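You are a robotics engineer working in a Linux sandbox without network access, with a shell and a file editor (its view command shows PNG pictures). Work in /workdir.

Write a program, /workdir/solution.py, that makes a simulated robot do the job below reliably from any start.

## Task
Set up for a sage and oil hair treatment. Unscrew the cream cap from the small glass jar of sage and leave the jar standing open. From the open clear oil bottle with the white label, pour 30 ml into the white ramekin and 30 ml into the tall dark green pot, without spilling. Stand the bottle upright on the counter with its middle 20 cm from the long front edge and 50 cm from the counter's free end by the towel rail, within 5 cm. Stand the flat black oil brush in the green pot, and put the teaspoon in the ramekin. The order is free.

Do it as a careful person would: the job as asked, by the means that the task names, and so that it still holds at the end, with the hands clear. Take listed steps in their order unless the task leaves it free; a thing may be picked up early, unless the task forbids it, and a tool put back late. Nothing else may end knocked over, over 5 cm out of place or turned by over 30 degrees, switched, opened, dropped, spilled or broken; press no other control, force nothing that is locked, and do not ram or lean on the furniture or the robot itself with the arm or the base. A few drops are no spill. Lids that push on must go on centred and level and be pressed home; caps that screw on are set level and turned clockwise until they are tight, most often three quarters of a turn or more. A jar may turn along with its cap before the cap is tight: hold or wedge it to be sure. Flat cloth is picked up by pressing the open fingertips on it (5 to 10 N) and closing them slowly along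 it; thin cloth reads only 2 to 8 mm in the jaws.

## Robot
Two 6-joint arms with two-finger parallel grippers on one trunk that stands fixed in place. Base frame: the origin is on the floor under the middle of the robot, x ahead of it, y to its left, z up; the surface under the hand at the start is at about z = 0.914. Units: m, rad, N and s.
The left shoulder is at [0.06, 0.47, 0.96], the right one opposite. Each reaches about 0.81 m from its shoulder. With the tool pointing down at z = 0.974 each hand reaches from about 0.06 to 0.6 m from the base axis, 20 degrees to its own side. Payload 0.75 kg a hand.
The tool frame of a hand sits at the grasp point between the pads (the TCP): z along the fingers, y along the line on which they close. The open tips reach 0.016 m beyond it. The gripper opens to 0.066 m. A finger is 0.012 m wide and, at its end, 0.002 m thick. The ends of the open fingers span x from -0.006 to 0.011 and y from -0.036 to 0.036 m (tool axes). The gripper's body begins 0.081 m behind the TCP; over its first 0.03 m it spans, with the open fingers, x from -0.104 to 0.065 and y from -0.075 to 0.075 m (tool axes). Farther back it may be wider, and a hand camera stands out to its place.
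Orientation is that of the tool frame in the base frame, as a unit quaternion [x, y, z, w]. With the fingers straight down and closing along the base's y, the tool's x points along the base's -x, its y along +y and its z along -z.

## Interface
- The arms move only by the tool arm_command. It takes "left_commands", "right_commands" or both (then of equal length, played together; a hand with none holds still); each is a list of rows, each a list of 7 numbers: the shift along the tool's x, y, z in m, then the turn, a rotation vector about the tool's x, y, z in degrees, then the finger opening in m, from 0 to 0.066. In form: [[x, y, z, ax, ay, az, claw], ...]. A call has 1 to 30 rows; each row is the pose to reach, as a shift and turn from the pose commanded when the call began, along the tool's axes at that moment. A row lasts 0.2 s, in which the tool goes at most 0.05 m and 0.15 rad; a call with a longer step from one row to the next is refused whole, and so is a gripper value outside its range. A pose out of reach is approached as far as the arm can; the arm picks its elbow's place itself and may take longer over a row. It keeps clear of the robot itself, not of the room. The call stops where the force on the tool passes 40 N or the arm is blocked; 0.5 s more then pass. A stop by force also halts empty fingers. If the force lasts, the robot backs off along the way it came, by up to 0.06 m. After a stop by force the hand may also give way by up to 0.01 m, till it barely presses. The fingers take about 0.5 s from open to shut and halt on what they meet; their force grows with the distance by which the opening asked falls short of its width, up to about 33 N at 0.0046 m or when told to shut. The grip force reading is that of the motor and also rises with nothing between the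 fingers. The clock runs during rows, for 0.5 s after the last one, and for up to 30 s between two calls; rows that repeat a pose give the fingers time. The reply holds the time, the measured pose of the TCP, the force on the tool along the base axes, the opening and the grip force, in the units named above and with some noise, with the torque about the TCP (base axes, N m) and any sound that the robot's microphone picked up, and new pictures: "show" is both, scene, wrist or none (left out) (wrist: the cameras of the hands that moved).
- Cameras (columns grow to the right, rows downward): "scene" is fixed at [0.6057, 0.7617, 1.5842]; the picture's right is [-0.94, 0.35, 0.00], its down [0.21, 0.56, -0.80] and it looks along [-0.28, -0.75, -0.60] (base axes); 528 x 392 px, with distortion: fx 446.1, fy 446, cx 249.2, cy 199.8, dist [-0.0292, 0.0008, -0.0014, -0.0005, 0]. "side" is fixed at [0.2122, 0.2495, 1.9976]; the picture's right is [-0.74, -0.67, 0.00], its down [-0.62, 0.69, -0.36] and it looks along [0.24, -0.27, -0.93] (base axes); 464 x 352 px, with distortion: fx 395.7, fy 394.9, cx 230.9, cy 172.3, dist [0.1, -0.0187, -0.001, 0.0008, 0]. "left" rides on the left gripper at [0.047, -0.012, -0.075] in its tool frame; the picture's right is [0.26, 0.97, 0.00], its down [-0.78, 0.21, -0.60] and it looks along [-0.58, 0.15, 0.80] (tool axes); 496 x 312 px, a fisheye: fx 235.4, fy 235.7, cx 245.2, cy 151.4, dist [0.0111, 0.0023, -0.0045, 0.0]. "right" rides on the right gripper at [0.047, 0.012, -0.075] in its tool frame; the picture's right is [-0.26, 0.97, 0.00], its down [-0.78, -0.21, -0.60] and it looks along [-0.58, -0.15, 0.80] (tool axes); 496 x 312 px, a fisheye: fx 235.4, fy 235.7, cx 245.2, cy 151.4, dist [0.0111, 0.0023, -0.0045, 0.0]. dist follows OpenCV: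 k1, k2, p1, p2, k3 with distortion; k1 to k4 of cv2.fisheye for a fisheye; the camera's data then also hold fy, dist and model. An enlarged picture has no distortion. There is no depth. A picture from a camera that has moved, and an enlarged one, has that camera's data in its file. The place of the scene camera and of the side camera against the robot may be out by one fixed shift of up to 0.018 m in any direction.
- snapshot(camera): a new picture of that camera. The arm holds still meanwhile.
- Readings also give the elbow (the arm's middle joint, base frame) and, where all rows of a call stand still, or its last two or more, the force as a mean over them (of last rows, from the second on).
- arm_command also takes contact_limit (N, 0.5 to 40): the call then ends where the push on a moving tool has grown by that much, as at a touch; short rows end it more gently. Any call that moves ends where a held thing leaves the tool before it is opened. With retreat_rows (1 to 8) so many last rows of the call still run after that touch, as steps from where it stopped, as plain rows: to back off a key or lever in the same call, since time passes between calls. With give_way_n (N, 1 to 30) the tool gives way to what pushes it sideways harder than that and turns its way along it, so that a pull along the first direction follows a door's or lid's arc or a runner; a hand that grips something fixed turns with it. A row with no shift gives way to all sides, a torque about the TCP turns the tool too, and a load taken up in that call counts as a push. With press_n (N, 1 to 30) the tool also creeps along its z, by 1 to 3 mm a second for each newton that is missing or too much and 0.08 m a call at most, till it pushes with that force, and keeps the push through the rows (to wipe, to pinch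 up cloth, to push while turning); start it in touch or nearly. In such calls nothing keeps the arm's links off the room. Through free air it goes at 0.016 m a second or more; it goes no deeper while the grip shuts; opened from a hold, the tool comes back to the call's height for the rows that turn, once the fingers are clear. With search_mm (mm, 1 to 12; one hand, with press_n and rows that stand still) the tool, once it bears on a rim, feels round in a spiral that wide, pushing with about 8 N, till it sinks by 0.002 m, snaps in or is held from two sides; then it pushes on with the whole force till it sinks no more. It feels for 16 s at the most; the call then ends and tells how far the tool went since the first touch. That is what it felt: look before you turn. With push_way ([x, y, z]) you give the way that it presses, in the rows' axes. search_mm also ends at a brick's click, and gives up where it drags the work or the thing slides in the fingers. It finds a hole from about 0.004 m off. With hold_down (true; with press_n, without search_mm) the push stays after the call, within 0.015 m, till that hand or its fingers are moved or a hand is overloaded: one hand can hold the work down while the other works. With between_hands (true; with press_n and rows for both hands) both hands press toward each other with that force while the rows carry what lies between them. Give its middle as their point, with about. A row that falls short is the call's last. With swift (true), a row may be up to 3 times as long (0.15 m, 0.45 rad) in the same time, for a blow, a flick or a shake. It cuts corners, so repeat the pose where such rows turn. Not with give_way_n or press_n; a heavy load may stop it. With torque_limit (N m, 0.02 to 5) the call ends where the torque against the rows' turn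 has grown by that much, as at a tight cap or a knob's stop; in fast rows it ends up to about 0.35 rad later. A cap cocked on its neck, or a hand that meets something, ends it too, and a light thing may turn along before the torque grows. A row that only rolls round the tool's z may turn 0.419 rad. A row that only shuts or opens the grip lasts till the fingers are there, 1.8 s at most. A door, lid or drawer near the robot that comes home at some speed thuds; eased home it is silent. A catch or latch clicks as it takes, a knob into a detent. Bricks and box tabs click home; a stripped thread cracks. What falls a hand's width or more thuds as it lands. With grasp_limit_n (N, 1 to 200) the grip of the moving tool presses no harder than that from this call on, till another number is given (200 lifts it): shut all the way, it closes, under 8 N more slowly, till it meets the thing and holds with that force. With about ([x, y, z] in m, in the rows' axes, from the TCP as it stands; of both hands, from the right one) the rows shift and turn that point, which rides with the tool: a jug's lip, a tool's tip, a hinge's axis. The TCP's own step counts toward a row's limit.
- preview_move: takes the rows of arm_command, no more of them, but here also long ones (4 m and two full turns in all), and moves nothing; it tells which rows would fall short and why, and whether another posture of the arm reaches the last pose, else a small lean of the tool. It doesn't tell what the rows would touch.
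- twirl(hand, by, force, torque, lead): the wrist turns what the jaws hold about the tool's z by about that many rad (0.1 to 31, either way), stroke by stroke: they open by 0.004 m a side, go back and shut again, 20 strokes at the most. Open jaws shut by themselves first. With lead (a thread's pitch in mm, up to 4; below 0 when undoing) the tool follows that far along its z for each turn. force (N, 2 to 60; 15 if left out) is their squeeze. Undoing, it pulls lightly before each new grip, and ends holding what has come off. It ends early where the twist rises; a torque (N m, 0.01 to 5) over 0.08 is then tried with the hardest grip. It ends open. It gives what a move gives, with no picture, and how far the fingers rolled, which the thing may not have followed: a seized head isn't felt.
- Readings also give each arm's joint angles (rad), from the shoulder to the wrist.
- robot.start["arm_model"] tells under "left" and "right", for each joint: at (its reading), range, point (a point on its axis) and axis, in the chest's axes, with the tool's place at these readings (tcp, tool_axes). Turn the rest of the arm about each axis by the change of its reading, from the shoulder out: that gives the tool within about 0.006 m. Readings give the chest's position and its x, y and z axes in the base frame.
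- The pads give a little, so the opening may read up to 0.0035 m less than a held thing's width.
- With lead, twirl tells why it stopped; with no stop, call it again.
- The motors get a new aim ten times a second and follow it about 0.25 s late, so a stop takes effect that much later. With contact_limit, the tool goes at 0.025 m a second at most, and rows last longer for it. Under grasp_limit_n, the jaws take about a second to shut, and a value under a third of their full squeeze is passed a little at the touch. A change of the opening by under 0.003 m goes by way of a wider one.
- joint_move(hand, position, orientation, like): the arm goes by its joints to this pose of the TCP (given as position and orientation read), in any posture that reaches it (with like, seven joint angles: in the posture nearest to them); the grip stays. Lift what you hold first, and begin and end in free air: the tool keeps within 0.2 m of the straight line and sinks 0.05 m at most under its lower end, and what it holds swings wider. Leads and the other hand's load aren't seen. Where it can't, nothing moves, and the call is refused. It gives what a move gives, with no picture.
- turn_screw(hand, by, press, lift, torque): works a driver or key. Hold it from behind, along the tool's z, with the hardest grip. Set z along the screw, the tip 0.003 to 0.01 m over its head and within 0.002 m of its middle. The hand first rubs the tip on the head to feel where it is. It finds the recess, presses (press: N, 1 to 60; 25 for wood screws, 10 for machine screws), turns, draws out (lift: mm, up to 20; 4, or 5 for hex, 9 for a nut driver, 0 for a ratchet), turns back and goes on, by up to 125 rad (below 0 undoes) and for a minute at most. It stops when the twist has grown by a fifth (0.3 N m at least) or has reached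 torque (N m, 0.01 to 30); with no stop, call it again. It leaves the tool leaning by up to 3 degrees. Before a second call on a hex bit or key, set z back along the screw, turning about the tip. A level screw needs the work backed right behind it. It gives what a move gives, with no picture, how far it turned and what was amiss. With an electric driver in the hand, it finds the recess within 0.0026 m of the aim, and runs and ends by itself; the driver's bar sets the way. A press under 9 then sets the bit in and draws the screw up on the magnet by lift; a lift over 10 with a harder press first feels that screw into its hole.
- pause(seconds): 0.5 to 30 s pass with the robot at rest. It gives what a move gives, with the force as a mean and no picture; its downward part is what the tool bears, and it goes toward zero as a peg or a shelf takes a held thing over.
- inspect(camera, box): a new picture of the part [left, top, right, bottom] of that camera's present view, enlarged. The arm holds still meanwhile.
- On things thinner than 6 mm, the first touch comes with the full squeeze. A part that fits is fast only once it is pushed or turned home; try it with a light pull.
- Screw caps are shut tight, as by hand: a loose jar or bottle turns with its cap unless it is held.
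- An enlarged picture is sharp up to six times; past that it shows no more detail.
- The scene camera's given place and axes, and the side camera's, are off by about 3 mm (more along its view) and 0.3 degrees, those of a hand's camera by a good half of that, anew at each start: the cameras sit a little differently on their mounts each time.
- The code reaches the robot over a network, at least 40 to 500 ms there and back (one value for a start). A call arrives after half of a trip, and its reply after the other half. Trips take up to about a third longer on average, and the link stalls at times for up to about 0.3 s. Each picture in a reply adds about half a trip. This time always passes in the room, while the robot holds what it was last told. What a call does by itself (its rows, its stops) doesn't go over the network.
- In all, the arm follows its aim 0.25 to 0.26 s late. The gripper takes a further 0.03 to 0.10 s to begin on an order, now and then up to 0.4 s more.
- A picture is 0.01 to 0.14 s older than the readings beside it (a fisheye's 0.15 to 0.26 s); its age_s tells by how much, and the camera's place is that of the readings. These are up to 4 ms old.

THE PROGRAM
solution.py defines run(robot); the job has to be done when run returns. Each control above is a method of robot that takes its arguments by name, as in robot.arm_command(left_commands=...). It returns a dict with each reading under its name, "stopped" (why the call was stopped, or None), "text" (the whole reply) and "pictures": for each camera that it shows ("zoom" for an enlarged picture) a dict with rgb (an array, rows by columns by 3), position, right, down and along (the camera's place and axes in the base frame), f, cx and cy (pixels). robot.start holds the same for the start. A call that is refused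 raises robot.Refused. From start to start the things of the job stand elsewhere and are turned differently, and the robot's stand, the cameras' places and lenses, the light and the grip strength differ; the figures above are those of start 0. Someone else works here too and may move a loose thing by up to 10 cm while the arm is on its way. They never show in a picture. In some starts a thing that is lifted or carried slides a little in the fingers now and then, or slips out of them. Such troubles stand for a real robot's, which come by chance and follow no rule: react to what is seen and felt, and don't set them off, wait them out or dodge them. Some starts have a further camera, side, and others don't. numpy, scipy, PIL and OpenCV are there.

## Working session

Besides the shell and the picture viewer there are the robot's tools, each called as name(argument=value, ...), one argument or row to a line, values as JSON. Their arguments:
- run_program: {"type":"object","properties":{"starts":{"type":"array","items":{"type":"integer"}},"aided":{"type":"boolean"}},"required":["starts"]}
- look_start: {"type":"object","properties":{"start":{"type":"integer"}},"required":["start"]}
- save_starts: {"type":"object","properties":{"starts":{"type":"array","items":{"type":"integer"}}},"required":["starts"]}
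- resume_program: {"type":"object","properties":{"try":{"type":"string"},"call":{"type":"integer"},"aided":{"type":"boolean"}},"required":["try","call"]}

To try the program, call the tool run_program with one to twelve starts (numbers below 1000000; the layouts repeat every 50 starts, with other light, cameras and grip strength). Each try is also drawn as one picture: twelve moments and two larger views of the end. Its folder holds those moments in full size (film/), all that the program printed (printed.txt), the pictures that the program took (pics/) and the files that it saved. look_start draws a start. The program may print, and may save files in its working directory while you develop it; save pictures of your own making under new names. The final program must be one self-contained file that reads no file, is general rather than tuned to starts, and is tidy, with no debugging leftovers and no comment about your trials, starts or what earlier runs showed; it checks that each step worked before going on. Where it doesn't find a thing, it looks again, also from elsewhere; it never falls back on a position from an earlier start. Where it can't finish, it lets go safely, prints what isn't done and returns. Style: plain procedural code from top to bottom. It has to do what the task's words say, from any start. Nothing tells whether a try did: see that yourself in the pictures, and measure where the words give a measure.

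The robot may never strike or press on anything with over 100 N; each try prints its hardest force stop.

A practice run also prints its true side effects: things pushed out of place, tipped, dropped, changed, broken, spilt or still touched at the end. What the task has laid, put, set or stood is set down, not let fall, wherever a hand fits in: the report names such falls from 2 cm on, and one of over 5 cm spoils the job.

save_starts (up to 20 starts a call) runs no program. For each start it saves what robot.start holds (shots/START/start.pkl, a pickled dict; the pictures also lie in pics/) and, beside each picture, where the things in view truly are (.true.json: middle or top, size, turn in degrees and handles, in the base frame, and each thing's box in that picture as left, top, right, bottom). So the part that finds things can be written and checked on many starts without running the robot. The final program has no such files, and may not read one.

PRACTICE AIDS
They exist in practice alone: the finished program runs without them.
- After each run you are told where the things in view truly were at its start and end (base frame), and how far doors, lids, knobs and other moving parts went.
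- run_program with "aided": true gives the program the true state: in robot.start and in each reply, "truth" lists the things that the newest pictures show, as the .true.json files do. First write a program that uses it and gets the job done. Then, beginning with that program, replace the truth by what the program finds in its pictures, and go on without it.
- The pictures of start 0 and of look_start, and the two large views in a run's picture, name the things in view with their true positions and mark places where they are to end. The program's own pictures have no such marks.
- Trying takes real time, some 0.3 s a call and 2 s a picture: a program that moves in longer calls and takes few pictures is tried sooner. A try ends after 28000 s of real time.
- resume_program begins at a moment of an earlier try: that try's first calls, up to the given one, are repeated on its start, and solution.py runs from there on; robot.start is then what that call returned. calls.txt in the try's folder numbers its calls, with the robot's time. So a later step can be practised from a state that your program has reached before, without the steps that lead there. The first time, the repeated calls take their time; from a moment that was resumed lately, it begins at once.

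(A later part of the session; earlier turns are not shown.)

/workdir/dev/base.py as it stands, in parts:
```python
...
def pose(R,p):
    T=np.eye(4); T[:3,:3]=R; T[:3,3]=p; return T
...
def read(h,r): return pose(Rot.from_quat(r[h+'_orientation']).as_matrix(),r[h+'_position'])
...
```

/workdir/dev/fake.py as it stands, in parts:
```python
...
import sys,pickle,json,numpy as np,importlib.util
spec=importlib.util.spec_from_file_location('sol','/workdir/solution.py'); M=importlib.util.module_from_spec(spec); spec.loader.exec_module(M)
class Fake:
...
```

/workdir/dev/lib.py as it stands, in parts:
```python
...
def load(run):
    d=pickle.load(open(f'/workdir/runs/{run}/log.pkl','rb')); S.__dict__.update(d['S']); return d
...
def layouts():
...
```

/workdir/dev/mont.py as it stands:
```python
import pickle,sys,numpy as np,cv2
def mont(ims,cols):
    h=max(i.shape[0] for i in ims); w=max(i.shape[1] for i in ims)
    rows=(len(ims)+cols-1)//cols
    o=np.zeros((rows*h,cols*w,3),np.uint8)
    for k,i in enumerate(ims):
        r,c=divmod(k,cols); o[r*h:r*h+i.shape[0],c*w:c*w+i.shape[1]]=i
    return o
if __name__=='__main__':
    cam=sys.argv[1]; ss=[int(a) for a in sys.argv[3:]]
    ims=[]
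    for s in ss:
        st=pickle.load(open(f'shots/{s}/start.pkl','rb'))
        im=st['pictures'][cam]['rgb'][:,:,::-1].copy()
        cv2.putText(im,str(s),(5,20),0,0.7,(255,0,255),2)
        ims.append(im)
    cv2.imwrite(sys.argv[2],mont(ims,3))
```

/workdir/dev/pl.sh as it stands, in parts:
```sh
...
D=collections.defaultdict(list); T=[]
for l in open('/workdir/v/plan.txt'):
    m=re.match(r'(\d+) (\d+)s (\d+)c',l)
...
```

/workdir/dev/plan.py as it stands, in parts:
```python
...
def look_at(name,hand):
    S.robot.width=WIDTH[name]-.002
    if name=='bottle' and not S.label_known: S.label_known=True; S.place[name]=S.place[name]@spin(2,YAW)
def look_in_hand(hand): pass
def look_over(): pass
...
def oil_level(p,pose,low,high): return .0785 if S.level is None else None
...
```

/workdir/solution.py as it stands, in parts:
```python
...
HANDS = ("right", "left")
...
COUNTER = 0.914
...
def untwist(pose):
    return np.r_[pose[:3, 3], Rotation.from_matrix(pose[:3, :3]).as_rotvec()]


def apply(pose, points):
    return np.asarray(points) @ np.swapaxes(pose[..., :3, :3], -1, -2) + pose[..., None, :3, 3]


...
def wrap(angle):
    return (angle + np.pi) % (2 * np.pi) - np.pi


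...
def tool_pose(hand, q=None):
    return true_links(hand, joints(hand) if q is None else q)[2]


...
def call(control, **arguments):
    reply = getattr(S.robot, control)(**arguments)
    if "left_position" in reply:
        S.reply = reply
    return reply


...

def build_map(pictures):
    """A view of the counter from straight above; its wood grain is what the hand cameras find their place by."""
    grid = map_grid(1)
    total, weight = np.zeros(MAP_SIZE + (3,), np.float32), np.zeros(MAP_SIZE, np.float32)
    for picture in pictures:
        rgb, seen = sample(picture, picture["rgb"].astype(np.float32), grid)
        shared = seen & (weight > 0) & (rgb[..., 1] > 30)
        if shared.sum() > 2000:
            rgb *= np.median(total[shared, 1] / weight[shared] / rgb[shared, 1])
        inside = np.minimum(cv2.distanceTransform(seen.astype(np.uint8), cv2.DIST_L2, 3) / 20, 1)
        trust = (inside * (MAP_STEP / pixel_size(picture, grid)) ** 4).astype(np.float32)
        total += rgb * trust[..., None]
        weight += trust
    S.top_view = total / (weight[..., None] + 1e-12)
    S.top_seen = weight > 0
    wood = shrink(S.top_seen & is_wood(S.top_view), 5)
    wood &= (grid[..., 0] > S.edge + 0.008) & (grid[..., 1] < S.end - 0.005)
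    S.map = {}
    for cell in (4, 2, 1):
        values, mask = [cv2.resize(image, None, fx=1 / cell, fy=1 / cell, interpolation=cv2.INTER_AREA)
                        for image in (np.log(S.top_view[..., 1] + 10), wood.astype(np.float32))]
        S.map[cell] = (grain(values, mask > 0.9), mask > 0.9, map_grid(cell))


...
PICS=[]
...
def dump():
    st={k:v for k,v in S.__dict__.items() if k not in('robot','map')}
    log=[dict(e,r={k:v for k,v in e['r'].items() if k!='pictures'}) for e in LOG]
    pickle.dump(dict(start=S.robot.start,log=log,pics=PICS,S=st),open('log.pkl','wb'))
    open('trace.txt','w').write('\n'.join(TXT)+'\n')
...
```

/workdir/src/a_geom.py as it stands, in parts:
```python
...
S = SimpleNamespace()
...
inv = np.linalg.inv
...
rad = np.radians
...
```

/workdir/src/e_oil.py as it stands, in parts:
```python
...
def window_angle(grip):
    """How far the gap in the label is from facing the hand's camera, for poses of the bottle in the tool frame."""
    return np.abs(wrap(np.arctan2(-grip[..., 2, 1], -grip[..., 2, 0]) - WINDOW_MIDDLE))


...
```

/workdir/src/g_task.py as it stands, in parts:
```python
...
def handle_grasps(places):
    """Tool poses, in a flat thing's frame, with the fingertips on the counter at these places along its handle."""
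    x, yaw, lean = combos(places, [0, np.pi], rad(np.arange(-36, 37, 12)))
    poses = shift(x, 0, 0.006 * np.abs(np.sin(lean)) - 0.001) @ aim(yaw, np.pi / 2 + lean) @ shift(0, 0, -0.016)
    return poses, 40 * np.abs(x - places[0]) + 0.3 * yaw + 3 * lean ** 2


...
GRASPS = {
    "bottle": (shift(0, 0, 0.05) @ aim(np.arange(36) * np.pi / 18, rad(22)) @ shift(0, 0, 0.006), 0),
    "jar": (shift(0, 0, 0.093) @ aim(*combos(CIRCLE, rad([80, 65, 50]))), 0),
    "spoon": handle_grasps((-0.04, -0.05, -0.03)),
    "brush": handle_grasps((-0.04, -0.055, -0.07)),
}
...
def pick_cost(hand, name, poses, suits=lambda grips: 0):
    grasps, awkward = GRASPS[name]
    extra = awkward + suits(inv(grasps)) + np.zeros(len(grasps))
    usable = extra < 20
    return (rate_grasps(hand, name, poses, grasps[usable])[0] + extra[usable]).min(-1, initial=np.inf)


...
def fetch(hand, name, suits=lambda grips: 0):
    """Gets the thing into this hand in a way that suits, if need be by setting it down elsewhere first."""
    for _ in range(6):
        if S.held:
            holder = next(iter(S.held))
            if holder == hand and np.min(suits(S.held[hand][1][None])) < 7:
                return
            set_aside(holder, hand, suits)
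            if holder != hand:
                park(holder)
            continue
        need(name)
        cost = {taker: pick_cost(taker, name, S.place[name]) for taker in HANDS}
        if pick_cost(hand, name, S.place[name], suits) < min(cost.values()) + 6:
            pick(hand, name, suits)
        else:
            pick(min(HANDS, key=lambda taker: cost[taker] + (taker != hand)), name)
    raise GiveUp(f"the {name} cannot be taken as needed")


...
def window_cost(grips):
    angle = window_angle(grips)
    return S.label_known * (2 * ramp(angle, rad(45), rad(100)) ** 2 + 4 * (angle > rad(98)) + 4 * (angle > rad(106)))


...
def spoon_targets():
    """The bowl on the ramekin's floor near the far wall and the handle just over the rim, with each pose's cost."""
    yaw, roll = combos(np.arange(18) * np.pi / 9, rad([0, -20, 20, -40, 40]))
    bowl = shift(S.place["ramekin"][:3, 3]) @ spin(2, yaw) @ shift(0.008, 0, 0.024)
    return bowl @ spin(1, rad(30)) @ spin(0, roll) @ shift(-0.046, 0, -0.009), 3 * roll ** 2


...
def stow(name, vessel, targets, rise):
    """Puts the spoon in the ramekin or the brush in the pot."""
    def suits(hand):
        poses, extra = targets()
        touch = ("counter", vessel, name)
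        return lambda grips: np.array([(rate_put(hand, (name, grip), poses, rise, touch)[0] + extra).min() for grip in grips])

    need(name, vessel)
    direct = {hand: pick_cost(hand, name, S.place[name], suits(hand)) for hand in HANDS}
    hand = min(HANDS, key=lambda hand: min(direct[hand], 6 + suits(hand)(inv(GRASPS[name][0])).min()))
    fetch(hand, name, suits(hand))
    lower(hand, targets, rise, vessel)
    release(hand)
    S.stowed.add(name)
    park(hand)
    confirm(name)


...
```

```bash
cd /workdir; grep -E '^(11|29|39|48|31) ' v/plan.txt | cut -c1-420; python3 - <<'EOF'
exec(open('/workdir/dev/lib.py').read())
for n in (11,29,39,48,31):
    L=layouts()[n]; print(n,round(L['edge'],2),round(L['end'],2),{k:v.round(2).tolist() for k,v in L['place'].items()})
EOF
```

```text
11 307s 13c Rg_bottle:11.1 Rset_aside:1.8 Rg_bottle:0.8 Rpour:1.5 Rpour:1.5 Rpour:1.5 Rpour:1.5 Rstand_bot:1.7 Rg_spoon:0.5 Rset_aside:0.2 Rg_spoon:3.4 Rstow:2.0 Rg_jar:0.0 Ropen_jar:2.0 Lg_jar:1.5 Rg_jar:0.1 Rset_aside:0.2 Lg_brush:1.5 Lstow:0.8 While trying to put the teaspoon in the ramekin: the right hand has no room or reach. 
29 489s 15c Rg_bottle:0.8 Rpour:3.1 Rpour:3.1 Rpour:1.3 Rpour:1.3 Rstand_bot:0.8 Rg_spoon:2.9 Rset_aside:9.9 Rg_spoon:0.0 Rset_aside:9.5 Rg_spoon:0.0 Rset_aside:9.3 Rg_spoon:0.0 Rset_aside:9.5 Rg_spoon:0.0 Rset_aside:9.3 Rg_spoon:0.0 Rset_aside:9.5 Rg_spoon:0.0 Rset_aside:9.3 Rg_spoon:0.0 Rset_aside:9.5 Rg_spoon:0.0 Rset_aside:9.3 Rg_jar:0.0 Ropen_jar:1.4 Lg_jar:1.3 Rg_jar:0.0 Rset_aside:0.2 Lg_brush:0.2 Lstow:0.0 Wh
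31 283s 9c Lg_bottle:10.8 Lset_aside:1.9 Lg_bottle:0.8 Lpour:1.9 Lpour:1.9 Lpour:1.3 Lpour:1.3 Lstand_bot:1.7 Lg_spoon:6.0 Lstow:1.5 Rg_jar:0.0 Ropen_jar:2.1 Lg_jar:1.5 Rg_jar:0.1 Rset_aside:0.2 Lg_brush:0.2 Lstow:0.0 
39 483s 16c Rg_bottle:1.2 Rpour:1.9 Rpour:1.9 Rset_aside:2.0 Lg_bottle:0.8 Lpour:1.3 Lpour:1.3 Lset_aside:2.1 Rg_bottle:0.8 Rstand_bot:0.8 Rg_spoon:1.2 Rset_aside:7.5 Rg_spoon:0.4 Rset_aside:7.6 Rg_spoon:0.1 Rset_aside:7.6 Rg_spoon:0.1 Rset_aside:7.6 Rg_spoon:0.1 Rset_aside:7.6 Rg_spoon:0.1 Rset_aside:7.6 Rg_spoon:0.1 Rset_aside:7.6 Rg_spoon:0.1 Rset_aside:7.6 Rg_spoon:0.1 Rset_aside:7.6 Rg_jar:0.0 Ropen_jar:4.1 Lg_j
48 292s 11c Lg_bottle:15.2 Lset_aside:2.3 Lg_bottle:0.9 Lpour:1.8 Lpour:1.8 Lpour:1.4 Lpour:1.4 Lstand_bot:1.9 Lg_spoon:2.1 Lstow:0.6 Rg_jar:0.0 Ropen_jar:1.4 Lg_jar:1.3 Rg_jar:0.0 Rset_aside:0.2 Lg_brush:0.1 Lstow:0.0 
11 0.4 0.33 {'jar': [0.5, -0.2, 0.17], 'bottle': [0.61, -0.16, -1.08], 'ramekin': [0.49, 0.08, 1.52], 'pot': [0.61, -0.03, 0.24], 'brush': [0.62, 0.22, -0.37], 'spoon': [0.47, -0.06, 0.98]}
29 0.35 0.33 {'jar': [0.44, -0.19, -0.99], 'bottle': [0.54, -0.19, -2.62], 'ramekin': [0.61, 0.01, -0.51], 'pot': [0.47, 0.04, -0.09], 'brush': [0.47, 0.18, 0.03], 'spoon': [0.4, 0.07, 1.54]}
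39 0.35 0.33 {'jar': [0.6, -0.33, 2.25], 'bottle': [0.53, -0.17, 1.06], 'ramekin': [0.62, 0.0, -2.97], 'pot': [0.54, 0.13, -2.27], 'brush': [0.44, 0.23, 0.1], 'spoon': [0.44, -0.03, 2.83]}
48 0.35 0.38 {'jar': [0.5, -0.25, -0.91], 'bottle': [0.55, -0.04, -1.06], 'ramekin': [0.57, 0.05, 3.14], 'pot': [0.54, 0.17, 1.08], 'brush': [0.4, 0.24, 1.08], 'spoon': [0.43, -0.01, 1.38]}
31 0.4 0.43 {'jar': [0.58, -0.24, 2.08], 'bottle': [0.6, -0.02, -2.64], 'ramekin': [0.64, 0.1, 0.37], 'pot': [0.64, 0.22, 3.05], 'brush': [0.6, 0.31, -0.23], 'spoon': [0.53, 0.17, -1.68]}
```

```bash
cd /workdir; python3 - <<'EOF'
p='src/g_task.py'; s=open(p).read()
s=s.replace("rad(np.arange(-36, 37, 12))","rad(np.arange(-48, 49, 12))").replace("0.3 * yaw + 3 * lean ** 2","0.3 * yaw + 2.5 * lean ** 2")
s=s.replace("rad([0, -20, 20, -40, 40])","rad([0, -20, 20, -38, 38, -55, 55])").replace("-0.009), 3 * roll ** 2","-0.009), 2.5 * roll ** 2")
s=s.replace("handle_grasps((-0.04, -0.05, -0.03))","handle_grasps((-0.04, -0.054))").replace("handle_grasps((-0.04, -0.055, -0.07))","handle_grasps((-0.04, -0.065))")
s=s.replace('''            if holder == hand and np.min(suits(S.held[hand][1][None])) < 7:
''','''            if holder == hand and np.min(suits(S.held[hand][1][None])) < 9:
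''')
s=s.replace("4 * (angle > rad(98)) + 4 * (angle > rad(106))","5 * (angle > rad(98)) + 4 * (angle > rad(106))")
s=s.replace('''        if pick_cost(hand, name, S.place[name], suits) < min(cost.values()) + 6:''','''        if pick_cost(hand, name, S.place[name], suits) < min(cost.values()) + np.min(suits(inv(GRASPS[name][0]))) + 4:''')
s=s.replace("min(direct[hand], 6 + suits","min(direct[hand], 5 + suits")
open(p,'w').write(s)
EOF
export OMP_NUM_THREADS=1; for n in 11 29 39 14 47 21; do python3 dev/plan.py $n $n | sed 's/.*stand_bot//' | cut -c1-250; done
```

```text
:1.7 Rg_spoon:2.9 Rstow:2.3 Rg_jar:0.0 Ropen_jar:2.0 Lg_jar:1.5 Rg_jar:0.1 Rset_aside:0.2 Lg_brush:1.4 Lstow:0.7 
:0.8 Rg_spoon:5.9 Rstow:2.5 Rg_jar:0.0 Ropen_jar:1.4 Lg_jar:1.3 Rg_jar:0.0 Rset_aside:0.2 Lg_brush:0.2 Lstow:0.0 
:0.8 Rg_spoon:7.3 Rstow:5.9 Rg_jar:0.0 Ropen_jar:1.4 Lg_jar:1.3 Rg_jar:0.0 Rset_aside:0.2 Lg_brush:0.2 Lstow:0.0 
:0.8 Rg_spoon:7.3 Rstow:2.5 Rg_jar:0.0 Ropen_jar:1.4 Lg_jar:1.3 Rg_jar:0.0 Rset_aside:0.2 Lg_brush:2.0 Lstow:0.0 
:0.9 Rg_spoon:2.7 Rstow:1.9 Rg_jar:0.0 Ropen_jar:1.3 Lg_jar:1.3 Rg_jar:0.0 Rset_aside:0.2 Lg_brush:0.1 Lstow:0.0 
:0.8 Rg_spoon:2.3 Rstow:1.7 Rg_jar:0.0 Ropen_jar:1.4 Lg_jar:1.3 Rg_jar:0.0 Rset_aside:0.2 Lg_brush:2.2 Lstow:0.0 
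```

```bash
cd /workdir; cat > dev/dbg.py <<'EOF'


# ======== debugging layer (not part of the final program)
import pickle, time as _time, sys as _sys, copy as _copy, os as _os
LOG=[]; TXT=[]; PICS=[]; TRUTH={}; CKPT={}
TN={'jar':'sage jar','open jar':'sage jar','bottle':'coconut oil bottle','ramekin':'oil dish','pot':'brush pot','brush':'oil brush','spoon':'teaspoon','cap':'spice jar lid'}
def say(*a):
    TXT.append(f"[{len(LOG)} p{len(PICS)-1} t{S.reply['clock']:.0f}] "+' '.join(np.array2string(x,precision=4,suppress_small=True,max_line_width=200) if isinstance(x,np.ndarray) else (f'{x:.3g}' if isinstance(x,(float,np.floating)) else str(x)) for x in a))
_print=print
def print(*a): _print(*a); say('PRINT',*a)
_call=call
def call(control,**arguments):
    t0=_time.time(); r=_call(control,**arguments)
    LOG.append(dict(control=control,args=arguments,r={k:v for k,v in r.items() if k!='pictures'},wall=_time.time()-t0))
    if control not in('snapshot','inspect'):
        ex=[l for l in r['text'].split('\n') if l.strip() and not l.startswith(('left_','right_','chest','clock','stops so far')) and 'allow' not in l]
        if ex: say('REPLY',control,' | '.join(ex)[:400])
    if r.get('truth'): TRUTH.update({t['name']:t for t in r['truth']})
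    return r
def state(): return _copy.deepcopy({k:v for k,v in vars(S).items() if k not in('robot','map','fixed','sightings','reply')})
def bare(p): return {k:v for k,v in p.items() if k not in('colours','plain','even','free')}
def keep(p):
    if p is not None:
        p['n']=len(LOG); p['i']=len(PICS); p['S']=dict(state(),reply={k:v for k,v in S.reply.items() if k not in('pictures','truth','text','arm_model')}); p['truth']=dict(TRUTH)
        f=_sys._getframe(2); p['why']=[]
        while f and f.f_code.co_name!='run': p['why'].append(f.f_code.co_name); f=f.f_back
        PICS.append(p)
        if len(PICS)>40:
            PICS[-40]=bare(PICS[-40])
    return p
_hp=hand_picture; _reg=register; _fp=fixed_picture
def hand_picture(hand): return keep(_hp(hand))
def fixed_picture(camera,points=None): return keep(_fp(camera,points))
def register(picture,search=False):
    a=picture['pose']; m=_reg(picture,search); j=untwist(inv(a)@picture['pose'])
    say('  reg',picture.get('camera'),round(m[0],2),int(m[1]),(j[:3]*1000).round(1),np.degrees(j[3:]).round(1)); return m
def off(name,pose):
    t=TRUTH.get(TN[name])
    if not t: return ''
    c=apply(pose,[[0,0,{'brush':.004,'spoon':.007,'jar':.047}.get(name,HEIGHT.get(name,0)/2)]])[0]
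    return f"true{((c-t['centre'])*1000).round().astype(int).tolist()} yaw{np.degrees(wrap(np.arctan2(pose[1,0],pose[0,0])-rad(t['yaw']))):.0f} tilt{np.degrees(np.arccos(np.clip(pose[2,2],-1,1))):.0f}/{t.get('tilt')}"
def wrapped(name,after):
    f=globals()[name]
    def g(*a,**k):
        before=state(); r=f(*a,**k); after(before,r,*a,**k); return r
    globals()[name]=g
def delta(a,b): j=untwist(inv(a)@b); return f"d{(j[:3]*1000).round(1).tolist()} r{np.degrees(j[3:]).round(1).tolist()}"
_fit=fit
def fit(name,views,*a):
    r=_fit(name,views,*a)
    if _sys._getframe(3).f_code.co_name not in('look_over','g') or _sys._getframe(1).f_code.co_name!='refit': say('   fit',name,[p.get('i') for p,_ in views][:3],r[1],r[2],delta(np.eye(4),r[0]))
    return r
wrapped('look_at',lambda b,r,name,hand: say('look_at',name,hand,delta(b['place'][name],S.place[name]),off(name,S.place[name])))
wrapped('look_in_hand',lambda b,r,hand: say('in_hand',hand,S.held[hand][0],delta(b['held'][hand][1],S.held[hand][1]),'gap',S.reply[hand+'_finger_gap'],off(S.held[hand][0],tool_pose(hand)@S.held[hand][1])))
wrapped('look_over',lambda b,r: say('look_over',[(n,delta(b['place'][n],S.place[n])) for n in S.place if n in b['place'] and not np.allclose(b['place'][n],S.place[n])]))
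wrapped('survey',lambda b,r: say('survey',S.edge,S.end,(np.array([S.edge+.135,S.end-.78])-TRUTH['counter front']['top'][:2]).round(3) if TRUTH else '',[n+' '+off(n,p) for n,p in S.place.items()],[np.degrees(S.error[h][:6]).round(1) for h in HANDS]))
wrapped('oil_level',lambda b,r,p,pose,low,high: say('LEVEL',r,low,high,'window',np.degrees(window_angle(inv(p['pose']@inv(p['mount']))@pose))))
wrapped('tip',lambda b,r,hand,tilt,side: say('TIP',hand,f'{np.degrees(tilt):.2f} {np.degrees(r):.2f}',S.poured))
wrapped('fingers',lambda b,r,hand,claw: say('fingers',hand,claw,r,'z',tool_pose(hand)[2,3]-COUNTER,'F',np.array(S.reply[hand+'_contact_force'])))
wrapped('glide',lambda b,r,hand,pose,**k: say(' glide',hand,r,((tool_pose(hand)[:3,3]-pose[:3,3])*1000).round(1)) if k.get('rounds') or not r else None)
wrapped('reach',lambda b,r,hand,*a: say('reach',hand,np.degrees(r[1][[0,-1]]).round().astype(int).tolist()))
wrapped('confirm',lambda b,r,name: say('confirm',name,delta(b['place'][name],S.place[name]),off(name,S.place[name])))
_attempt=attempt
def attempt(text,*a):
    import traceback
    say('=====',text); CKPT[len(LOG)]=dict(state(),sightings=_copy.deepcopy(S.sightings),text=text)
    if any(k in text for k in SKIP): return False
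    try: return _attempt(text,*a)
    except Exception:
        TXT.append(traceback.format_exc()); _print(traceback.format_exc()[-500:])
        try: recover()
        except Exception: TXT.append(traceback.format_exc())
    finally: open('trace.txt','w').write('\n'.join(TXT)+'\n')
_run=run
def run(robot):
    import traceback
    TRUTH.update({t['name']:t for t in robot.start.get('truth',[])})
    if NO_SIDE(robot): robot.start['pictures'].pop('side',None)
    t0=_time.time()
    try: _run(robot)
    except Exception:
        TXT.append(traceback.format_exc()); _print(traceback.format_exc()[-600:])
    TXT.append(f'real {_time.time()-t0:.0f} cpu {_time.process_time():.0f} poured {S.poured}')
    pickle.dump(dict(start=robot.start,log=LOG,pics=[bare(p) for p in PICS],ckpt=CKPT,S=dict(state(),sightings=S.sightings,fixed={c:bare(p) for c,p in S.fixed.items()}),map={c:v[:2] for c,v in S.map.items()}),open('log.pkl','wb'))
    open('trace.txt','w').write('\n'.join(TXT)+'\n')
SKIP=()
def NO_SIDE(robot): return False
EOF
cat > dev/mk.sh <<'EOF'
#!/bin/bash
# mk.sh [extra dev file]: debug build;  mk.sh final: the plain program
cd /workdir
if [ "$1" = final ]; then cat src/[a-y]_*.py > solution.py; else cat src/[a-y]_*.py dev/dbg.py ${1:+dev/$1.py} > solution.py; fi
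python3 -m py_compile solution.py; python3 -m pyflakes solution.py 2>/dev/null | head; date
EOF
cat > /tmp/rep.py <<'EOF'
import pickle,sys,os,numpy as np
os.chdir('/workdir/v')
exec(open('/workdir/solution.py').read())
d=pickle.load(open(f'/workdir/runs/{sys.argv[1]}/log.pkl','rb')); P=d['pics']; it={'z':0,'right':6,'left':11}
def reply_at(n): return [e['r'] for e in d['log'][:n] if 'left_position' in e['r']][-1]
def clean(p): return {k:v for k,v in p.items() if k not in('pose','n','q','tool','mount','camera')}
class R:
    Refused=KeyError
    start=d['start']
    def inspect(s,camera,box): it['z']+=1; return dict(pictures={'zoom':clean(P[(it['z']-1)%6])},text='')
    def snapshot(s,camera):
        if camera not in HANDS: return dict(pictures={camera:d['start']['pictures'][camera]},text='')
        p=P[it[camera]]; it[camera]+=1; S.reply=reply_at(p['n']); return dict(pictures={camera:clean(p)},text='')
LOOKOUTS=LOOKOUTS[:1]+LOOKOUTS[2:]
def travel(*a,**k): pass
def park(h): S.reply=d['start']
def attempt(*a): pass
def recover():
    look_over(); it['right']=16; look_at('bottle','right')
    S.reply=reply_at(P[17]['n']); S.held['right']=('bottle',inv(tool_pose('right'))@S.place.pop('bottle')); it['right']=19
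    p=look_in_hand('right'); oil_level(p,tool_pose('right')@S.held['right'][1],.066,.092); it['right']=45
    p=look_in_hand('right'); oil_level(p,tool_pose('right')@S.held['right'][1],.05,.08)
run(R()); _print('\n'.join(l[:420] for l in TXT if 'reg' not in l or 1))
EOF
bash dev/mk.sh; python3 /tmp/rep.py 008_start3
```

```text
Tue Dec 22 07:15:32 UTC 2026
[6 p5 t0]   reg scene 0.92 1615 [-5.8  2.6  0.4] [-0.2  0.3 -0.3]
[7 p5 t6]   reg right 0.91 999 [-5.7  5.  -2. ] [ 1.7  1.2 -2.2]
[8 p6 t10]   reg right 0.9 653 [ 0.1 -1.4 -0. ] [-0.  -0.1 -0.2]
[9 p7 t16]   reg right 0.89 298 [ 0.2 -2.3 -0.9] [-0.3  0.1 -0.3]
[10 p8 t26]   reg right 0.87 467 [1.3 1.2 0.3] [-0.2  0.   0.2]
[11 p9 t29]   reg right 0.91 1153 [1.  0.4 1.1] [-0.1 -0.  -0.1]
[12 p10 t38]   reg left 0.88 502 [ 4.7  1.  -6.5] [ 0.  -4.6 -6.5]
[13 p11 t42]   reg left 0.87 695 [ 0.2 -0.2  0.3] [-0.1  0.3  0.3]
[14 p12 t48]   reg left 0.9 349 [-2.1 -0.9 -0.8] [0.3 0.4 0.3]
[15 p13 t58]   reg left 0.87 495 [-3.   0.   0.4] [-0.3 -0.2  0.1]
[16 p14 t62]   reg left 0.89 886 [-0.3  0.2  0. ] [ 0.2 -0.1  0. ]
[18 p17 t0]    fit pot [16, 17, 6] 0.648 1 d[1.8, 1.9, 0.0] r[0.0, 0.0, 0.0]
[18 p17 t0]    fit ramekin [16, 17, 6] 0.951 1 d[1.9, 0.6, 0.0] r[0.0, 0.0, 0.0]
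[18 p17 t0]    fit jar [16, 17, 6] 0.861 1 d[-1.1, -0.6, 0.0] r[0.0, 0.0, 0.0]
[18 p17 t0]    fit bottle [16, 17, 6] 0.788 1 d[-1.0, 0.3, 0.0] r[0.0, 0.0, 0.0]
[18 p17 t0]    fit brush [16, 17, 6] 0.903 1 d[-0.6, 0.7, 0.0] r[0.0, 0.0, -1.4]
[18 p17 t0]    fit brush [16, 17, 6] 0.64 1 d[2.6, 1.2, 0.0] r[0.0, 0.0, -1.4]
[18 p17 t0]    fit spoon [16, 17, 6] 0.853 1 d[0.7, -0.1, 0.0] r[0.0, 0.0, -1.2]
[18 p17 t0]    fit spoon [16, 17, 6] 0.315 1 d[2.1, -0.2, 0.0] r[0.0, 0.0, -1.3]
[18 p17 t0]    fit spoon [16, 17, 6] 0.236 1 d[-1.4, 0.5, 0.0] r[0.0, 0.0, -1.3]
[18 p17 t0] survey 0.358 0.317 [ 0.009 -0.014] ['pot true[2, -2, 0] yaw21 tilt0/0', 'ramekin true[-1, -5, 0] yaw166 tilt0/0', 'jar true[-4, -7, 0] yaw1 tilt0/0', 'bottle true[-3, -5, 0] yaw-64 tilt0/0', 'brush true[0, -3, 0] yaw-0 tilt0/0', 'spoon true[1, -4, 0] yaw-0 tilt0/0'] [array([-0.4,  0.1, -0.1,  0. ,  1.9, -2.7]), array([ 2. , -0.3, -0.2, -7.4, -1.5, -1.8])]
[20 p19 t0] look_over []
[21 p20 t74]    fit bottle [20] 0.964 1 d[-1.0, -2.5, 0.6] r[0.0, 0.0, -7.6]
[21 p20 t74]    fit bottle [20] 0.96 1 d[0.3, -0.2, 0.1] r[0.0, 0.0, -0.6]
[21 p20 t74] look_at bottle right d[2.2, -1.7, 0.0] r[0.0, 0.0, 58.8] true[-1, -6, 0] yaw-5 tilt0/0
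[22 p21 t89]    fit bottle [21] 0.935 1 d[0.9, 5.8, 2.3] r[0.7, 1.0, 0.9]
[22 p21 t89]    fit bottle [21] 0.931 1 d[-0.1, -0.0, -0.1] r[0.0, 0.2, 0.0]
[22 p21 t89] in_hand right bottle d[0.8, 5.8, 2.2] r[0.7, 1.2, 0.9] gap 0.0426 true[-4, -1, 33] yaw-4 tilt1/0
[22 p21 t89] LEVEL 0.0794 0.066 0.092 window 59.9
[23 p22 t156]    fit bottle [22] 0.949 1 d[0.9, -1.1, -0.0] r[-1.5, -1.0, 0.2]
[23 p22 t156]    fit bottle [22] 0.952 1 d[0.1, -0.2, 0.1] r[-0.3, -0.2, -0.1]
[23 p22 t156] in_hand right bottle d[1.0, -1.4, 0.0] r[-1.8, -1.2, 0.0] gap 0.0425 true[9, 240, 31] yaw16 tilt7/0
[23 p22 t156] LEVEL 0.0592 0.05 0.08 window 60.3
real 8 cpu 10 poured {'ramekin': 0.0, 'pot': 0.0}
```

run_program(
  starts=[0,3],
  aided=true,
)

```text
start 0: the program ran to its end; ended at 842 s after 466 calls; force stops 0; side effects: spice sage was pushed out of place; picture: runs/009_start0/film.png
truly, at the start (base frame, m): sage jar middle [0.553, -0.291, 0.961], turned 159.0 degrees; coconut oil bottle middle [0.503, -0.215, 0.984], turned 53.0 degrees; oil dish middle [0.494, -0.027, 0.937], turned -139.0 degrees; brush pot middle [0.404, 0.085, 0.964], turned -174.0 degrees; counter front top [0.435, -0.45, 0.914], turned -180.0 degrees; oil brush middle [0.515, 0.261, 0.918], turned -8.0 degrees; teaspoon middle [0.348, -0.034, 0.921], turned -179.0 degrees; spice jar lid middle [0.553, -0.291, 1.005], turned 159.0 degrees
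truly, at the end (base frame, m): sage jar middle [0.353, -0.083, 0.961], turned -171.0 degrees; coconut oil bottle middle [0.519, -0.177, 0.984], turned -12.0 degrees; oil dish middle [0.494, -0.027, 0.937], turned -139.0 degrees; brush pot middle [0.404, 0.085, 0.964], turned -174.0 degrees; counter front top [0.435, -0.45, 0.914], turned -180.0 degrees; oil brush middle [0.396, 0.063, 1.013], turned 71.0 degrees; teaspoon middle [0.526, -0.015, 0.956], turned -160.0 degrees; spice jar lid middle [0.353, -0.083, 1.008], turned -76.0 degrees
truly, parts that move: black clip lever turns from 0 (shut) to 34 (open) degrees: -0 at the start, -0 to -0 on the way, -0 at the end; pink clip lever turns from 0 (shut) to 34 (open) degrees: -0 at the start, -0 to -0 on the way, -0 at the end; teal clip lever turns from 0 (shut) to 34 (open) degrees: -0 at the start, -0 to -0 on the way, -0 at the end; brown claw clip wing turns from 0 (shut) to 58 (open) degrees: -0 at the start, -0 to -0 on the way, -0 at the end; curling iron clamp turns from 0 (shut) to 24 (open) degrees: -0 at the start, -0 to -0 on the way, -0 at the end; top end chest drawer slides from 0 (shut) to 455 (open) mm: 0 at the start, 0 to 0 on the way, 0 at the end; curling iron dial turns from 0 (shut) to 240 (open) degrees: 0 at the start, 0 to 0 on the way, 0 at the end; second end chest drawer slides from 0 (shut) to 455 (open) mm: 0 at the start, 0 to 0 on the way, 0 at the end
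While trying to pour 30 ml into the pot: the pot is no longer where it was.
While trying to pour 30 ml into the pot: the pot is no longer where it was.
While trying to pour 30 ml into the pot: the pot is no longer where it was.
Not done: pour 30 ml into the pot.
While trying to unscrew the jar's cap: a straight move is out of reach.
The right hand cannot be drawn back: the cap slipped out of the fingers.
While trying to unscrew the jar's cap: the cap slipped out of the fingers.
While trying to unscrew the jar's cap: the cap slipped out of the fingers.
Not done: unscrew the jar's cap.
While trying to stand the brush in the pot: the pot is no longer where it was.

start 3: the program ran to its end; ended at 807 s after 480 calls; force stops 0; side effects: spice sage was pushed out of place; picture: runs/009_start3/film.png
truly, at the start (base frame, m): sage jar middle [0.559, -0.31, 0.961], turned -1.0 degrees; coconut oil bottle middle [0.543, -0.194, 0.984], turned 64.0 degrees; oil dish middle [0.598, -0.019, 0.937], turned -166.0 degrees; brush pot middle [0.598, 0.219, 0.964], turned -21.0 degrees; counter front top [0.485, -0.45, 0.914], turned -180.0 degrees; oil brush middle [0.465, 0.187, 0.918], turned 89.0 degrees; teaspoon middle [0.403, -0.072, 0.921], turned -11.0 degrees; spice jar lid middle [0.559, -0.31, 1.005], turned -1.0 degrees
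truly, at the end (base frame, m): sage jar middle [0.395, -0.089, 0.961], turned 31.0 degrees; coconut oil bottle middle [0.561, -0.173, 0.984], turned 19.0 degrees; oil dish middle [0.598, -0.019, 0.937], turned -166.0 degrees; brush pot middle [0.598, 0.219, 0.964], turned -22.0 degrees; counter front top [0.485, -0.45, 0.914], turned -180.0 degrees; oil brush middle [0.478, 0.211, 0.918], turned 60.0 degrees; teaspoon middle [0.606, -0.047, 0.955], turned 92.0 degrees; spice jar lid middle [0.45, -0.178, 0.922], turned -35.0 degrees
truly, parts that move: black clip lever turns from 0 (shut) to 34 (open) degrees: -0 at the start, -0 to -0 on the way, -0 at the end; pink clip lever turns from 0 (shut) to 34 (open) degrees: -0 at the start, -0 to -0 on the way, -0 at the end; teal clip lever turns from 0 (shut) to 34 (open) degrees: -0 at the start, -0 to -0 on the way, -0 at the end; brown claw clip wing turns from 0 (shut) to 58 (open) degrees: -0 at the start, -0 to -0 on the way, -0 at the end; top end chest drawer slides from 0 (shut) to 455 (open) mm: 0 at the start, 0 to 0 on the way, 0 at the end; curling iron clamp turns from 0 (shut) to 24 (open) degrees: -0 at the start, -0 to -0 on the way, -0 at the end; second end chest drawer slides from 0 (shut) to 455 (open) mm: 0 at the start, 0 to 0 on the way, 0 at the end; curling iron dial turns from 0 (shut) to 240 (open) degrees: 0 at the start, 0 to 0 on the way, 0 at the end
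While trying to unscrew the jar's cap: the cap slipped out of the fingers.
While trying to unscrew the jar's cap: a straight move is out of reach.
The right hand cannot be drawn back: the cap slipped out of the fingers.
While trying to unscrew the jar's cap: the right hand has no room or reach.
Not done: unscrew the jar's cap.
While trying to stand the brush in the pot: the pot is no longer where it was.
While trying to stand the brush in the pot: the pot is no longer where it was.
While trying to stand the brush in the pot: the pot is no longer where it was.
Not done: stand the brush in the pot.
```

```bash
cd /workdir; grep -vE '  reg |   fit ' runs/009_start3/trace.txt | cut -c1-210 | head -150
```

```text
[36 p19 t75] survey 0.358 0.317 [ 0.009 -0.014] ['pot true[2, -2, 0] yaw21 tilt0/0', 'ramekin true[-1, -7, 0] yaw166 tilt0/0', 'jar true[-3, -7, 0] yaw1 tilt0/0', 'bottle true[-2, -6, 0] yaw-64 tilt0/0', 'brush
[36 p19 t75] ===== pour 30 ml into the ramekin
[37 p19 t83] REPLY arm_command right hand out of reach, approached as far as the arm can: row 14 (row 14: the arm can't take that pose from this posture; short by 0.013 m and 0.052 rad)
[39 p20 t85] look_at bottle right d[1.8, -2.7, 0.0] r[0.0, 0.0, 60.3] true[0, -8, 0] yaw-4 tilt0/0
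[39 p20 t85] reach right [[37, 5, 125, 42, -25, -31], [34, 17, 113, 36, -23, -26]]
[47 p20 t95]  glide right True [-0.5  0.1 -0.7]
[48 p20 t96] fingers right 0 0.0441 z 0.0456 F [10.8  8.   0.6]
[50 p21 t98] in_hand right bottle d[-3.5, 3.5, 2.6] r[1.8, 1.3, 2.1] gap 0.0432 true[-1, -8, 3] yaw-4 tilt3/1
[51 p22 t98] in_hand right bottle d[-0.5, 0.5, 0.2] r[0.4, 0.7, 0.1] gap 0.0432 true[-1, -8, 3] yaw-4 tilt3/1
[51 p22 t98] LEVEL 0.0804 0.066 0.092 window 47.8
[54 p23 t105] in_hand right bottle d[2.5, -4.2, 0.5] r[-3.2, -2.0, -1.2] gap 0.0432 true[1, -6, 3] yaw-5 tilt4/3
[56 p25 t105] reach right [[42, 41, 63, 68, 26, -74], [42, 41, 63, 68, 26, 23]]
[63 p25 t127] TIP right 83.66 84.24 {'ramekin': 0.0, 'pot': 0.0}
[64 p26 t127] in_hand right bottle d[-0.6, -0.2, -0.1] r[0.1, 0.4, 0.0] gap 0.0432 true[3, -6, 2] yaw-5 tilt1/1
[64 p26 t127] LEVEL 0.0628 0.0602 0.0824 window 49.5
[64 p26 t127] ===== pour 30 ml into the pot
[67 p27 t133] in_hand right bottle d[-2.4, 2.9, -0.3] r[1.2, 1.3, 1.3] gap 0.0432 true[0, -7, 2] yaw-4 tilt1/1
[69 p29 t133] look_over []
[69 p29 t133] reach right [[70, 40, 69, 104, -64, -76], [70, 42, 71, 102, -63, -71]]
[74 p29 t140]  glide right True [0.1 0.6 4. ]
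[75 p29 t142] fingers right 0.066 0.0663 z 0.0422 F [ -5.7 -18.9   2. ]
[84 p30 t160] look_at bottle left d[5.3, 3.1, 0.0] r[0.0, 0.0, 6.7] true[2, -2, 0] yaw3 tilt0/0
[84 p30 t160] reach left [[-40, 10, 119, 74, -28, -49], [-45, 22, 106, 69, -25, -47]]
[90 p30 t169]  glide left True [ 0.7 -0.1 -0.4]
[91 p30 t171] fingers left 0 0.0443 z 0.0501 F [0.3 1.1 0. ]
[94 p31 t174] in_hand left bottle d[1.6, 1.1, -1.0] r[0.3, 0.0, 1.0] gap 0.0443 true[1, -1, 0] yaw3 tilt0/0
[97 p32 t180] in_hand left bottle d[0.1, -0.6, 1.1] r[0.8, -0.1, -15.1] gap 0.0443 true[3, -4, 3] yaw-12 tilt1/0
[99 p34 t180] reach left [[-27, 19, 94, 94, 29, -95], [-27, 19, 94, 94, 29, 5]]
[106 p34 t202] TIP left 87.71 87.59 {'ramekin': np.float64(28.753873634890557), 'pot': 0.0}
[107 p35 t202] in_hand left bottle d[-0.1, -0.5, -0.7] r[-0.7, 0.2, -3.3] gap 0.0442 true[2, -4, 2] yaw-15 tilt2/2
[107 p35 t202] LEVEL 0.0472 0.0426 0.0648 window 12.2
[109 p36 t204] in_hand left bottle d[0.1, -0.9, 0.8] r[-0.3, -0.2, -2.6] gap 0.0442 true[2, -5, 3] yaw-18 tilt1/0
[111 p38 t204] reach left [[-27, 19, 92, 90, 29, -92], [-27, 19, 92, 90, 29, 10]]
[118 p38 t226] TIP left 88.23 88.36 {'ramekin': np.float64(28.753873634890557), 'pot': np.float64(25.487622584806328)}
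[119 p39 t226] in_hand left bottle d[0.8, 3.5, -1.3] r[3.4, -0.9, -0.8] gap 0.0439 true[2, -5, 1] yaw-17 tilt4/4
[119 p39 t226] LEVEL 0.0353 0.0359 0.0492 window 9.03
[119 p39 t226] ===== stand the bottle at its place
[122 p40 t232] in_hand left bottle d[0.4, 0.1, -3.2] r[0.1, -0.3, 2.2] gap 0.0439 true[0, -3, -5] yaw-15 tilt1/1
[124 p42 t232] look_over []
[124 p42 t232] reach left [[-68, 25, 96, 91, 65, -114], [-68, 28, 97, 93, 65, -119]]
[134 p42 t245]  glide left True [ 0.2 -0.6  1.2]
[135 p42 t246] fingers left 0.066 0.066 z 0.0519 F [-0.5 -2.6  3.5]
[141 p43 t260] look_at bottle right d[-1.7, -1.2, 0.0] r[0.0, 0.0, 9.4] true[1, -4, 0] yaw-6 tilt0/0
[141 p43 t260] reach right [[40, 33, 80, 80, 48, -100], [46, 43, 67, 79, 43, -94]]
[151 p43 t272]  glide right True [-0.2  0.9 -0.5]
[152 p43 t274] fingers right 0 0.0431 z 0.0467 F [-14.3 -13.6   1.5]
[155 p44 t277] in_hand right bottle d[-2.4, 0.1, -12.2] r[0.5, 2.0, -0.3] gap 0.0433 true[2, -4, 3] yaw-4 tilt2/1
[157 p45 t283] in_hand right bottle d[1.3, -1.5, -0.8] r[-1.8, -1.8, -0.1] gap 0.0433 true[-2, -9, 3] yaw-4 tilt2/3
[159 p47 t283] look_over []
[159 p47 t283] reach right [[44, 23, 94, 95, -45, -70], [44, 26, 95, 90, -45, -63]]
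[165 p47 t292]  glide right True [0.8 0.  4.8]
[166 p47 t293] fingers right 0.066 0.0661 z 0.0566 F [1.9 0.1 4.4]
[170 p49 t302] confirm bottle d[-0.5, 2.3, 0.0] r[0.0, 0.0, -0.0] true[-2, -9, 0] yaw-4 tilt0/0
[170 p49 t302] ===== put the teaspoon in the ramekin
[172 p50 t308] look_at spoon right d[0.1, -0.3, 0.0] r[0.0, 0.0, 0.0] true[1, -6, 0] yaw0 tilt0/0
[172 p50 t308] reach right [[54, 31, 57, 0, 90, 67], [54, 32, 69, 0, 77, 67]]
[177 p50 t316]  glide right True [-0.7 -0.2  1.9]
[178 p50 t317] fingers right 0 0.0075 z 0.0169 F [-1.6 -2.2  9.4]
[181 p51 t320] in_hand right spoon d[-0.6, 0.1, 0.1] r[-0.0, 0.3, 0.1] gap 0.0075 true[0, -6, -1] yaw0 tilt0/0
[185 p52 t329] in_hand right spoon d[0.7, -1.0, 2.7] r[0.0, -5.5, 0.8] gap 0.0075 true[-1, -8, 4] yaw5 tilt57/59
[187 p54 t329] reach right [[50, 48, 41, -60, 65, -48], [50, 49, 49, -64, 61, -39]]
[194 p54 t337]  glide right False [-0.9 -0.3  7.2]
[199 p54 t343]  glide right True [-0.5  2.   2.7]
[200 p54 t345] fingers right 0.03 0.0295 z 0.0713 F [-0.9  1.2  3.6]
[205 p56 t354] confirm spoon d[-0.0, -0.0, -0.0] r[-0.0, 0.0, 0.0] true[-2, -7, 8] yaw8 tilt60/28
[205 p56 t354] ===== unscrew the jar's cap
[207 p57 t357] look_at jar right d[0.2, 0.5, 0.0] r[0.0, 0.0, 0.0] true[-3, -7, 0] yaw1 tilt0/0
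[207 p57 t357] reach right [[19, 9, 81, -1, 64, 6], [18, 16, 84, -1, 54, 6]]
[220 p57 t372]  glide right True [ 0.3 -1.8 -2.6]
[221 p57 t373] fingers right 0 0.0426 z 0.0906 F [14.2  4.7  3.2]
[224 p58 t376] in_hand right jar d[0.2, 1.3, 0.9] r[-0.1, -0.0, 0.2] gap 0.0426 true[-3, -7, 1] yaw1 tilt0/1
[227 p59 t382] in_hand right jar d[-0.4, 0.2, 0.8] r[0.1, 0.0, -0.3] gap 0.0426 true[-1, -5, 0] yaw1 tilt0/1
[229 p61 t382] look_over []
[229 p61 t382] reach right [[50, 11, 84, -3, 58, 8], [50, 12, 89, -3, 53, 8]]
[240 p61 t394]  glide right True [0.1 1.7 2.7]
[241 p61 t396] fingers right 0.066 0.0658 z 0.0869 F [0.5 1.2 5.4]
[243 p61 t403] REPLY arm_command left hand out of reach, approached as far as the arm can: row 15 (row 15: the arm can't take that pose from this posture; short by 0.033 m and 0.087 rad)
[247 p62 t410] look_at jar left d[5.7, 3.7, 0.0] r[0.0, 0.0, 0.0] true[6, -2, 0] yaw-30 tilt0/0
[247 p62 t410] reach left [[-81, 44, 85, -62, -65, 50], [-75, 50, 71, -61, -57, 55]]
[255 p62 t420]  glide left True [ 0.3  0.8 -5.5]
[256 p62 t422] fingers left 0 0.0358 z 0.0345 F [ 2.5 -6.8 -0.5]
[258 p63 t424] look_at jar right d[-6.6, -2.1, 0.0] r[0.0, 0.0, 0.0] true[-1, -6, -1] yaw-30 tilt0/0
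[258 p63 t424] reach right [[49, 32, 44, 0, 102, -9], [49, 30, 55, 0, 93, -9]]
[263 p63 t431]  glide right True [-0.3  0.3  0.7]
[264 p63 t433] fingers right 0 0.0437 z 0.101 F [10.5 12.1  2.6]
[265 p63 t465] REPLY twirl stopped: the force on the tool changed by as much as was asked; the commanded pose is now the measured one | fingers rolled: -2.443 | strokes: 2
[267 p64 t468] REPLY twirl fingers rolled: 0.0 | strokes: 0 | stopped: the jaws are shut, and hold nothing
[269 p65 t470] fingers right 0 0 z 0.142 F [ 0.2  0.9 -1.2]
[270 p65 t472] PRINT While trying to unscrew the jar's cap: the cap slipped out of the fingers.
[271 p65 t474] fingers left 0.0608 0.0609 z 0.038 F [ 2.4 -3.1 -0.4]
[274 p65 t481] REPLY arm_command left hand out of reach, approached as far as the arm can: row 11 (row 11: the arm can't take that pose from this posture; short by 0.009 m and 0.017 rad)
[277 p65 t490] fingers right 0.025 0.0252 z 0.183 F [5.2 7.4 9.2]
[281 p67 t498] look_over []
[286 p70 t507] look_at jar left d[7.0, 5.1, 0.0] r[0.0, 0.0, 0.0] true[7, 0, 0] yaw-30 tilt0/0
[286 p70 t507] reach left [[-81, 43, 86, -62, -65, 49], [-74, 50, 72, -61, -57, 54]]
[293 p70 t517]  glide left True [ 0.3 -0.5 -1. ]
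[294 p70 t518] fingers left 0 0.0357 z 0.0397 F [-6.7 16.6  5.7]
[297 p71 t523] look_at jar right d[-5.9, -2.9, 0.0] r[0.0, 0.0, 0.0] true[0, -6, 0] yaw-31 tilt0/0
[297 p71 t523] reach right [[49, 33, 43, 0, 102, 21], [49, 31, 54, 0, 93, 21]]
[310 p71 t537]  glide right True [ 1.1 -0.5 -0.7]
[311 p71 t539] fingers right 0 0.0442 z 0.0997 F [4.5 4.5 9.4]
[312 p71 t570] REPLY twirl stopped: the force on the tool changed by as much as was asked; the commanded pose is now the measured one | fingers rolled: -2.967 | strokes: 2
[314 p72 t573] REPLY twirl fingers rolled: 0.0 | strokes: 0 | stopped: the jaws are shut, and hold nothing
[316 p73 t575] fingers right 0 0 z 0.15 F [12.8 16.3  8.6]
[316 p73 t575] PRINT While trying to unscrew the jar's cap: a straight move is out of reach.
[317 p73 t576] fingers left 0.0607 0.0609 z 0.0391 F [-0.7  5.3  0.5]
[320 p73 t588] PRINT The right hand cannot be drawn back: the cap slipped out of the fingers.
[322 p75 t588] look_over [('open jar', 'd[10.8, -31.0, 0.0] r[0.0, 0.0, 0.0]')]
[327 p78 t594] look_at jar right d[-0.2, 0.5, 0.0] r[0.0, 0.0, 0.0] true[-1, -3, 0] yaw-31 tilt0/0
[327 p78 t594] reach right [[45, 27, 49, 9, 97, -56], [46, 26, 64, 9, 83, -57]]
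[336 p78 t605]  glide right True [ 0.9 -0.9  0.6]
[337 p78 t606] fingers right 0 0.0417 z 0.0928 F [15.6 16.2  5. ]
[339 p79 t608] in_hand right jar d[-0.0, 0.0, 0.0] r[0.0, -0.0, 0.0] gap 0.0417 true[-2, -2, 34] yaw-31 tilt1/0
[339 p79 t608] PRINT While trying to unscrew the jar's cap: the right hand has no room or reach.
[342 p80 t615] in_hand right jar d[-0.0, 0.0, 0.0] r[0.0, -0.0, 0.0] gap 0.0417 true[55, -95, 28] yaw-46 tilt0/0
[344 p82 t615] look_over [('open jar', 'd[-9.9, 31.0, 0.0] r[0.0, 0.0, 0.0]')]
[344 p82 t615] reach right [[34, 21, 66, 8, 86, -54], [34, 21, 72, 8, 80, -55]]
[356 p82 t629]  glide right True [-0.   0.5  1.3]
[357 p82 t630] REPLY arm_command heard: thud
[357 p82 t630] fingers right 0.066 0.0656 z 0.0926 F [-16.5  -9.3  -5.7]
[361 p84 t637] look_over []
[361 p84 t637] PRINT Not done: unscrew the jar's cap.
[361 p84 t637] ===== stand the brush in the pot
[366 p85 t646] look_at brush left d[1.8, -0.5, 0.0] r[0.0, 0.0, -0.2] true[1, -3, 0] yaw-1 tilt0/0
[366 p85 t646] reach left [[-41, 36, 49, 7, 97, -125], [-41, 36, 61, 7, 84, -125]]
[373 p85 t656]  glide left True [0.4 0.8 2.4]
[374 p85 t657] fingers left 0 0.011 z 0.0179 F [ 7.2 -4.2 13.8]
[377 p86 t660] in_hand left brush d[2.6, 1.2, -0.1] r[-0.0, 2.5, 0.3] gap 0.011 true[1, 0, -2] yaw1 tilt2/0
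[380 p87 t666] in_hand left brush d[0.7, -0.4, 2.6] r[-0.0, -2.3, -0.4] gap 0.011 true[0, -6, -2] yaw1 tilt78/77
[382 p89 t666] PRINT While trying to stand the brush in the pot: the pot is no longer where it was.
[385 p90 t674] in_hand left brush d[-0.1, 1.6, -3.8] r[-0.1, 5.8, 1.2] gap 0.011 true[3, 1, -1] yaw1 tilt5/1
[387 p92 t674] look_over []
[387 p92 t674] reach left [[-42, 32, 64, 14, 87, -98], [-42, 33, 68, 14, 82, -98]]
[393 p92 t683]  glide left True [-0.5 -0.1  4.9]
[394 p92 t684] fingers left 0.034 0.0335 z 0.0181 F [-1.   2.8  8.5]
[399 p94 t691] look_over []
[402 p95 t699] look_at brush left d[-7.4, -1.5, 0.0] r[0.0, 0.0, -1.8] true[1, -6, 3] yaw-1 tilt0/0
[402 p95 t699] reach left [[-40, 30, 58, 7, 93, -94], [-40, 31, 70, 7, 81, -94]]
[406 p95 t706]  glide left True [-0.3  1.  -0.1]
[407 p95 t707] fingers left 0 0.0109 z 0.0168 F [-5.1  3.2  3.3]
[409 p96 t710] in_hand left brush d[2.8, 0.8, 0.9] r[0.0, 0.7, -0.6] gap 0.0109 true[2, -4, 3] yaw-0 tilt1/0
[413 p97 t717] in_hand left brush d[2.4, -0.5, 0.5] r[0.0, -0.4, 0.3] gap 0.0109 true[1, -3, 1] yaw-0 tilt79/78
[415 p99 t717] PRINT While trying to stand the brush in the pot: the pot is no longer where it was.
[418 p100 t725] in_hand left brush d[1.2, 1.2, -2.6] r[-0.1, 4.6, 0.8] gap 0.0109 true[4, 0, 1] yaw1 tilt4/1
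[420 p102 t725] look_over []
[420 p102 t725] reach left [[-42, 31, 65, 12, 87, -98], [-42, 32, 69, 12, 82, -98]]
[434 p102 t741]  glide left False [ 0.7 -0.3  7.8]
[435 p102 t742] fingers left 0.034 0.033 z 0.0181 F [-2.2  3.8  7.8]
[440 p104 t750] look_over []
[443 p105 t758] look_at brush left d[-7.9, -0.5, 0.0] r[0.0, -0.0, -1.7] true[0, -8, 6] yaw-1 tilt1/0
```

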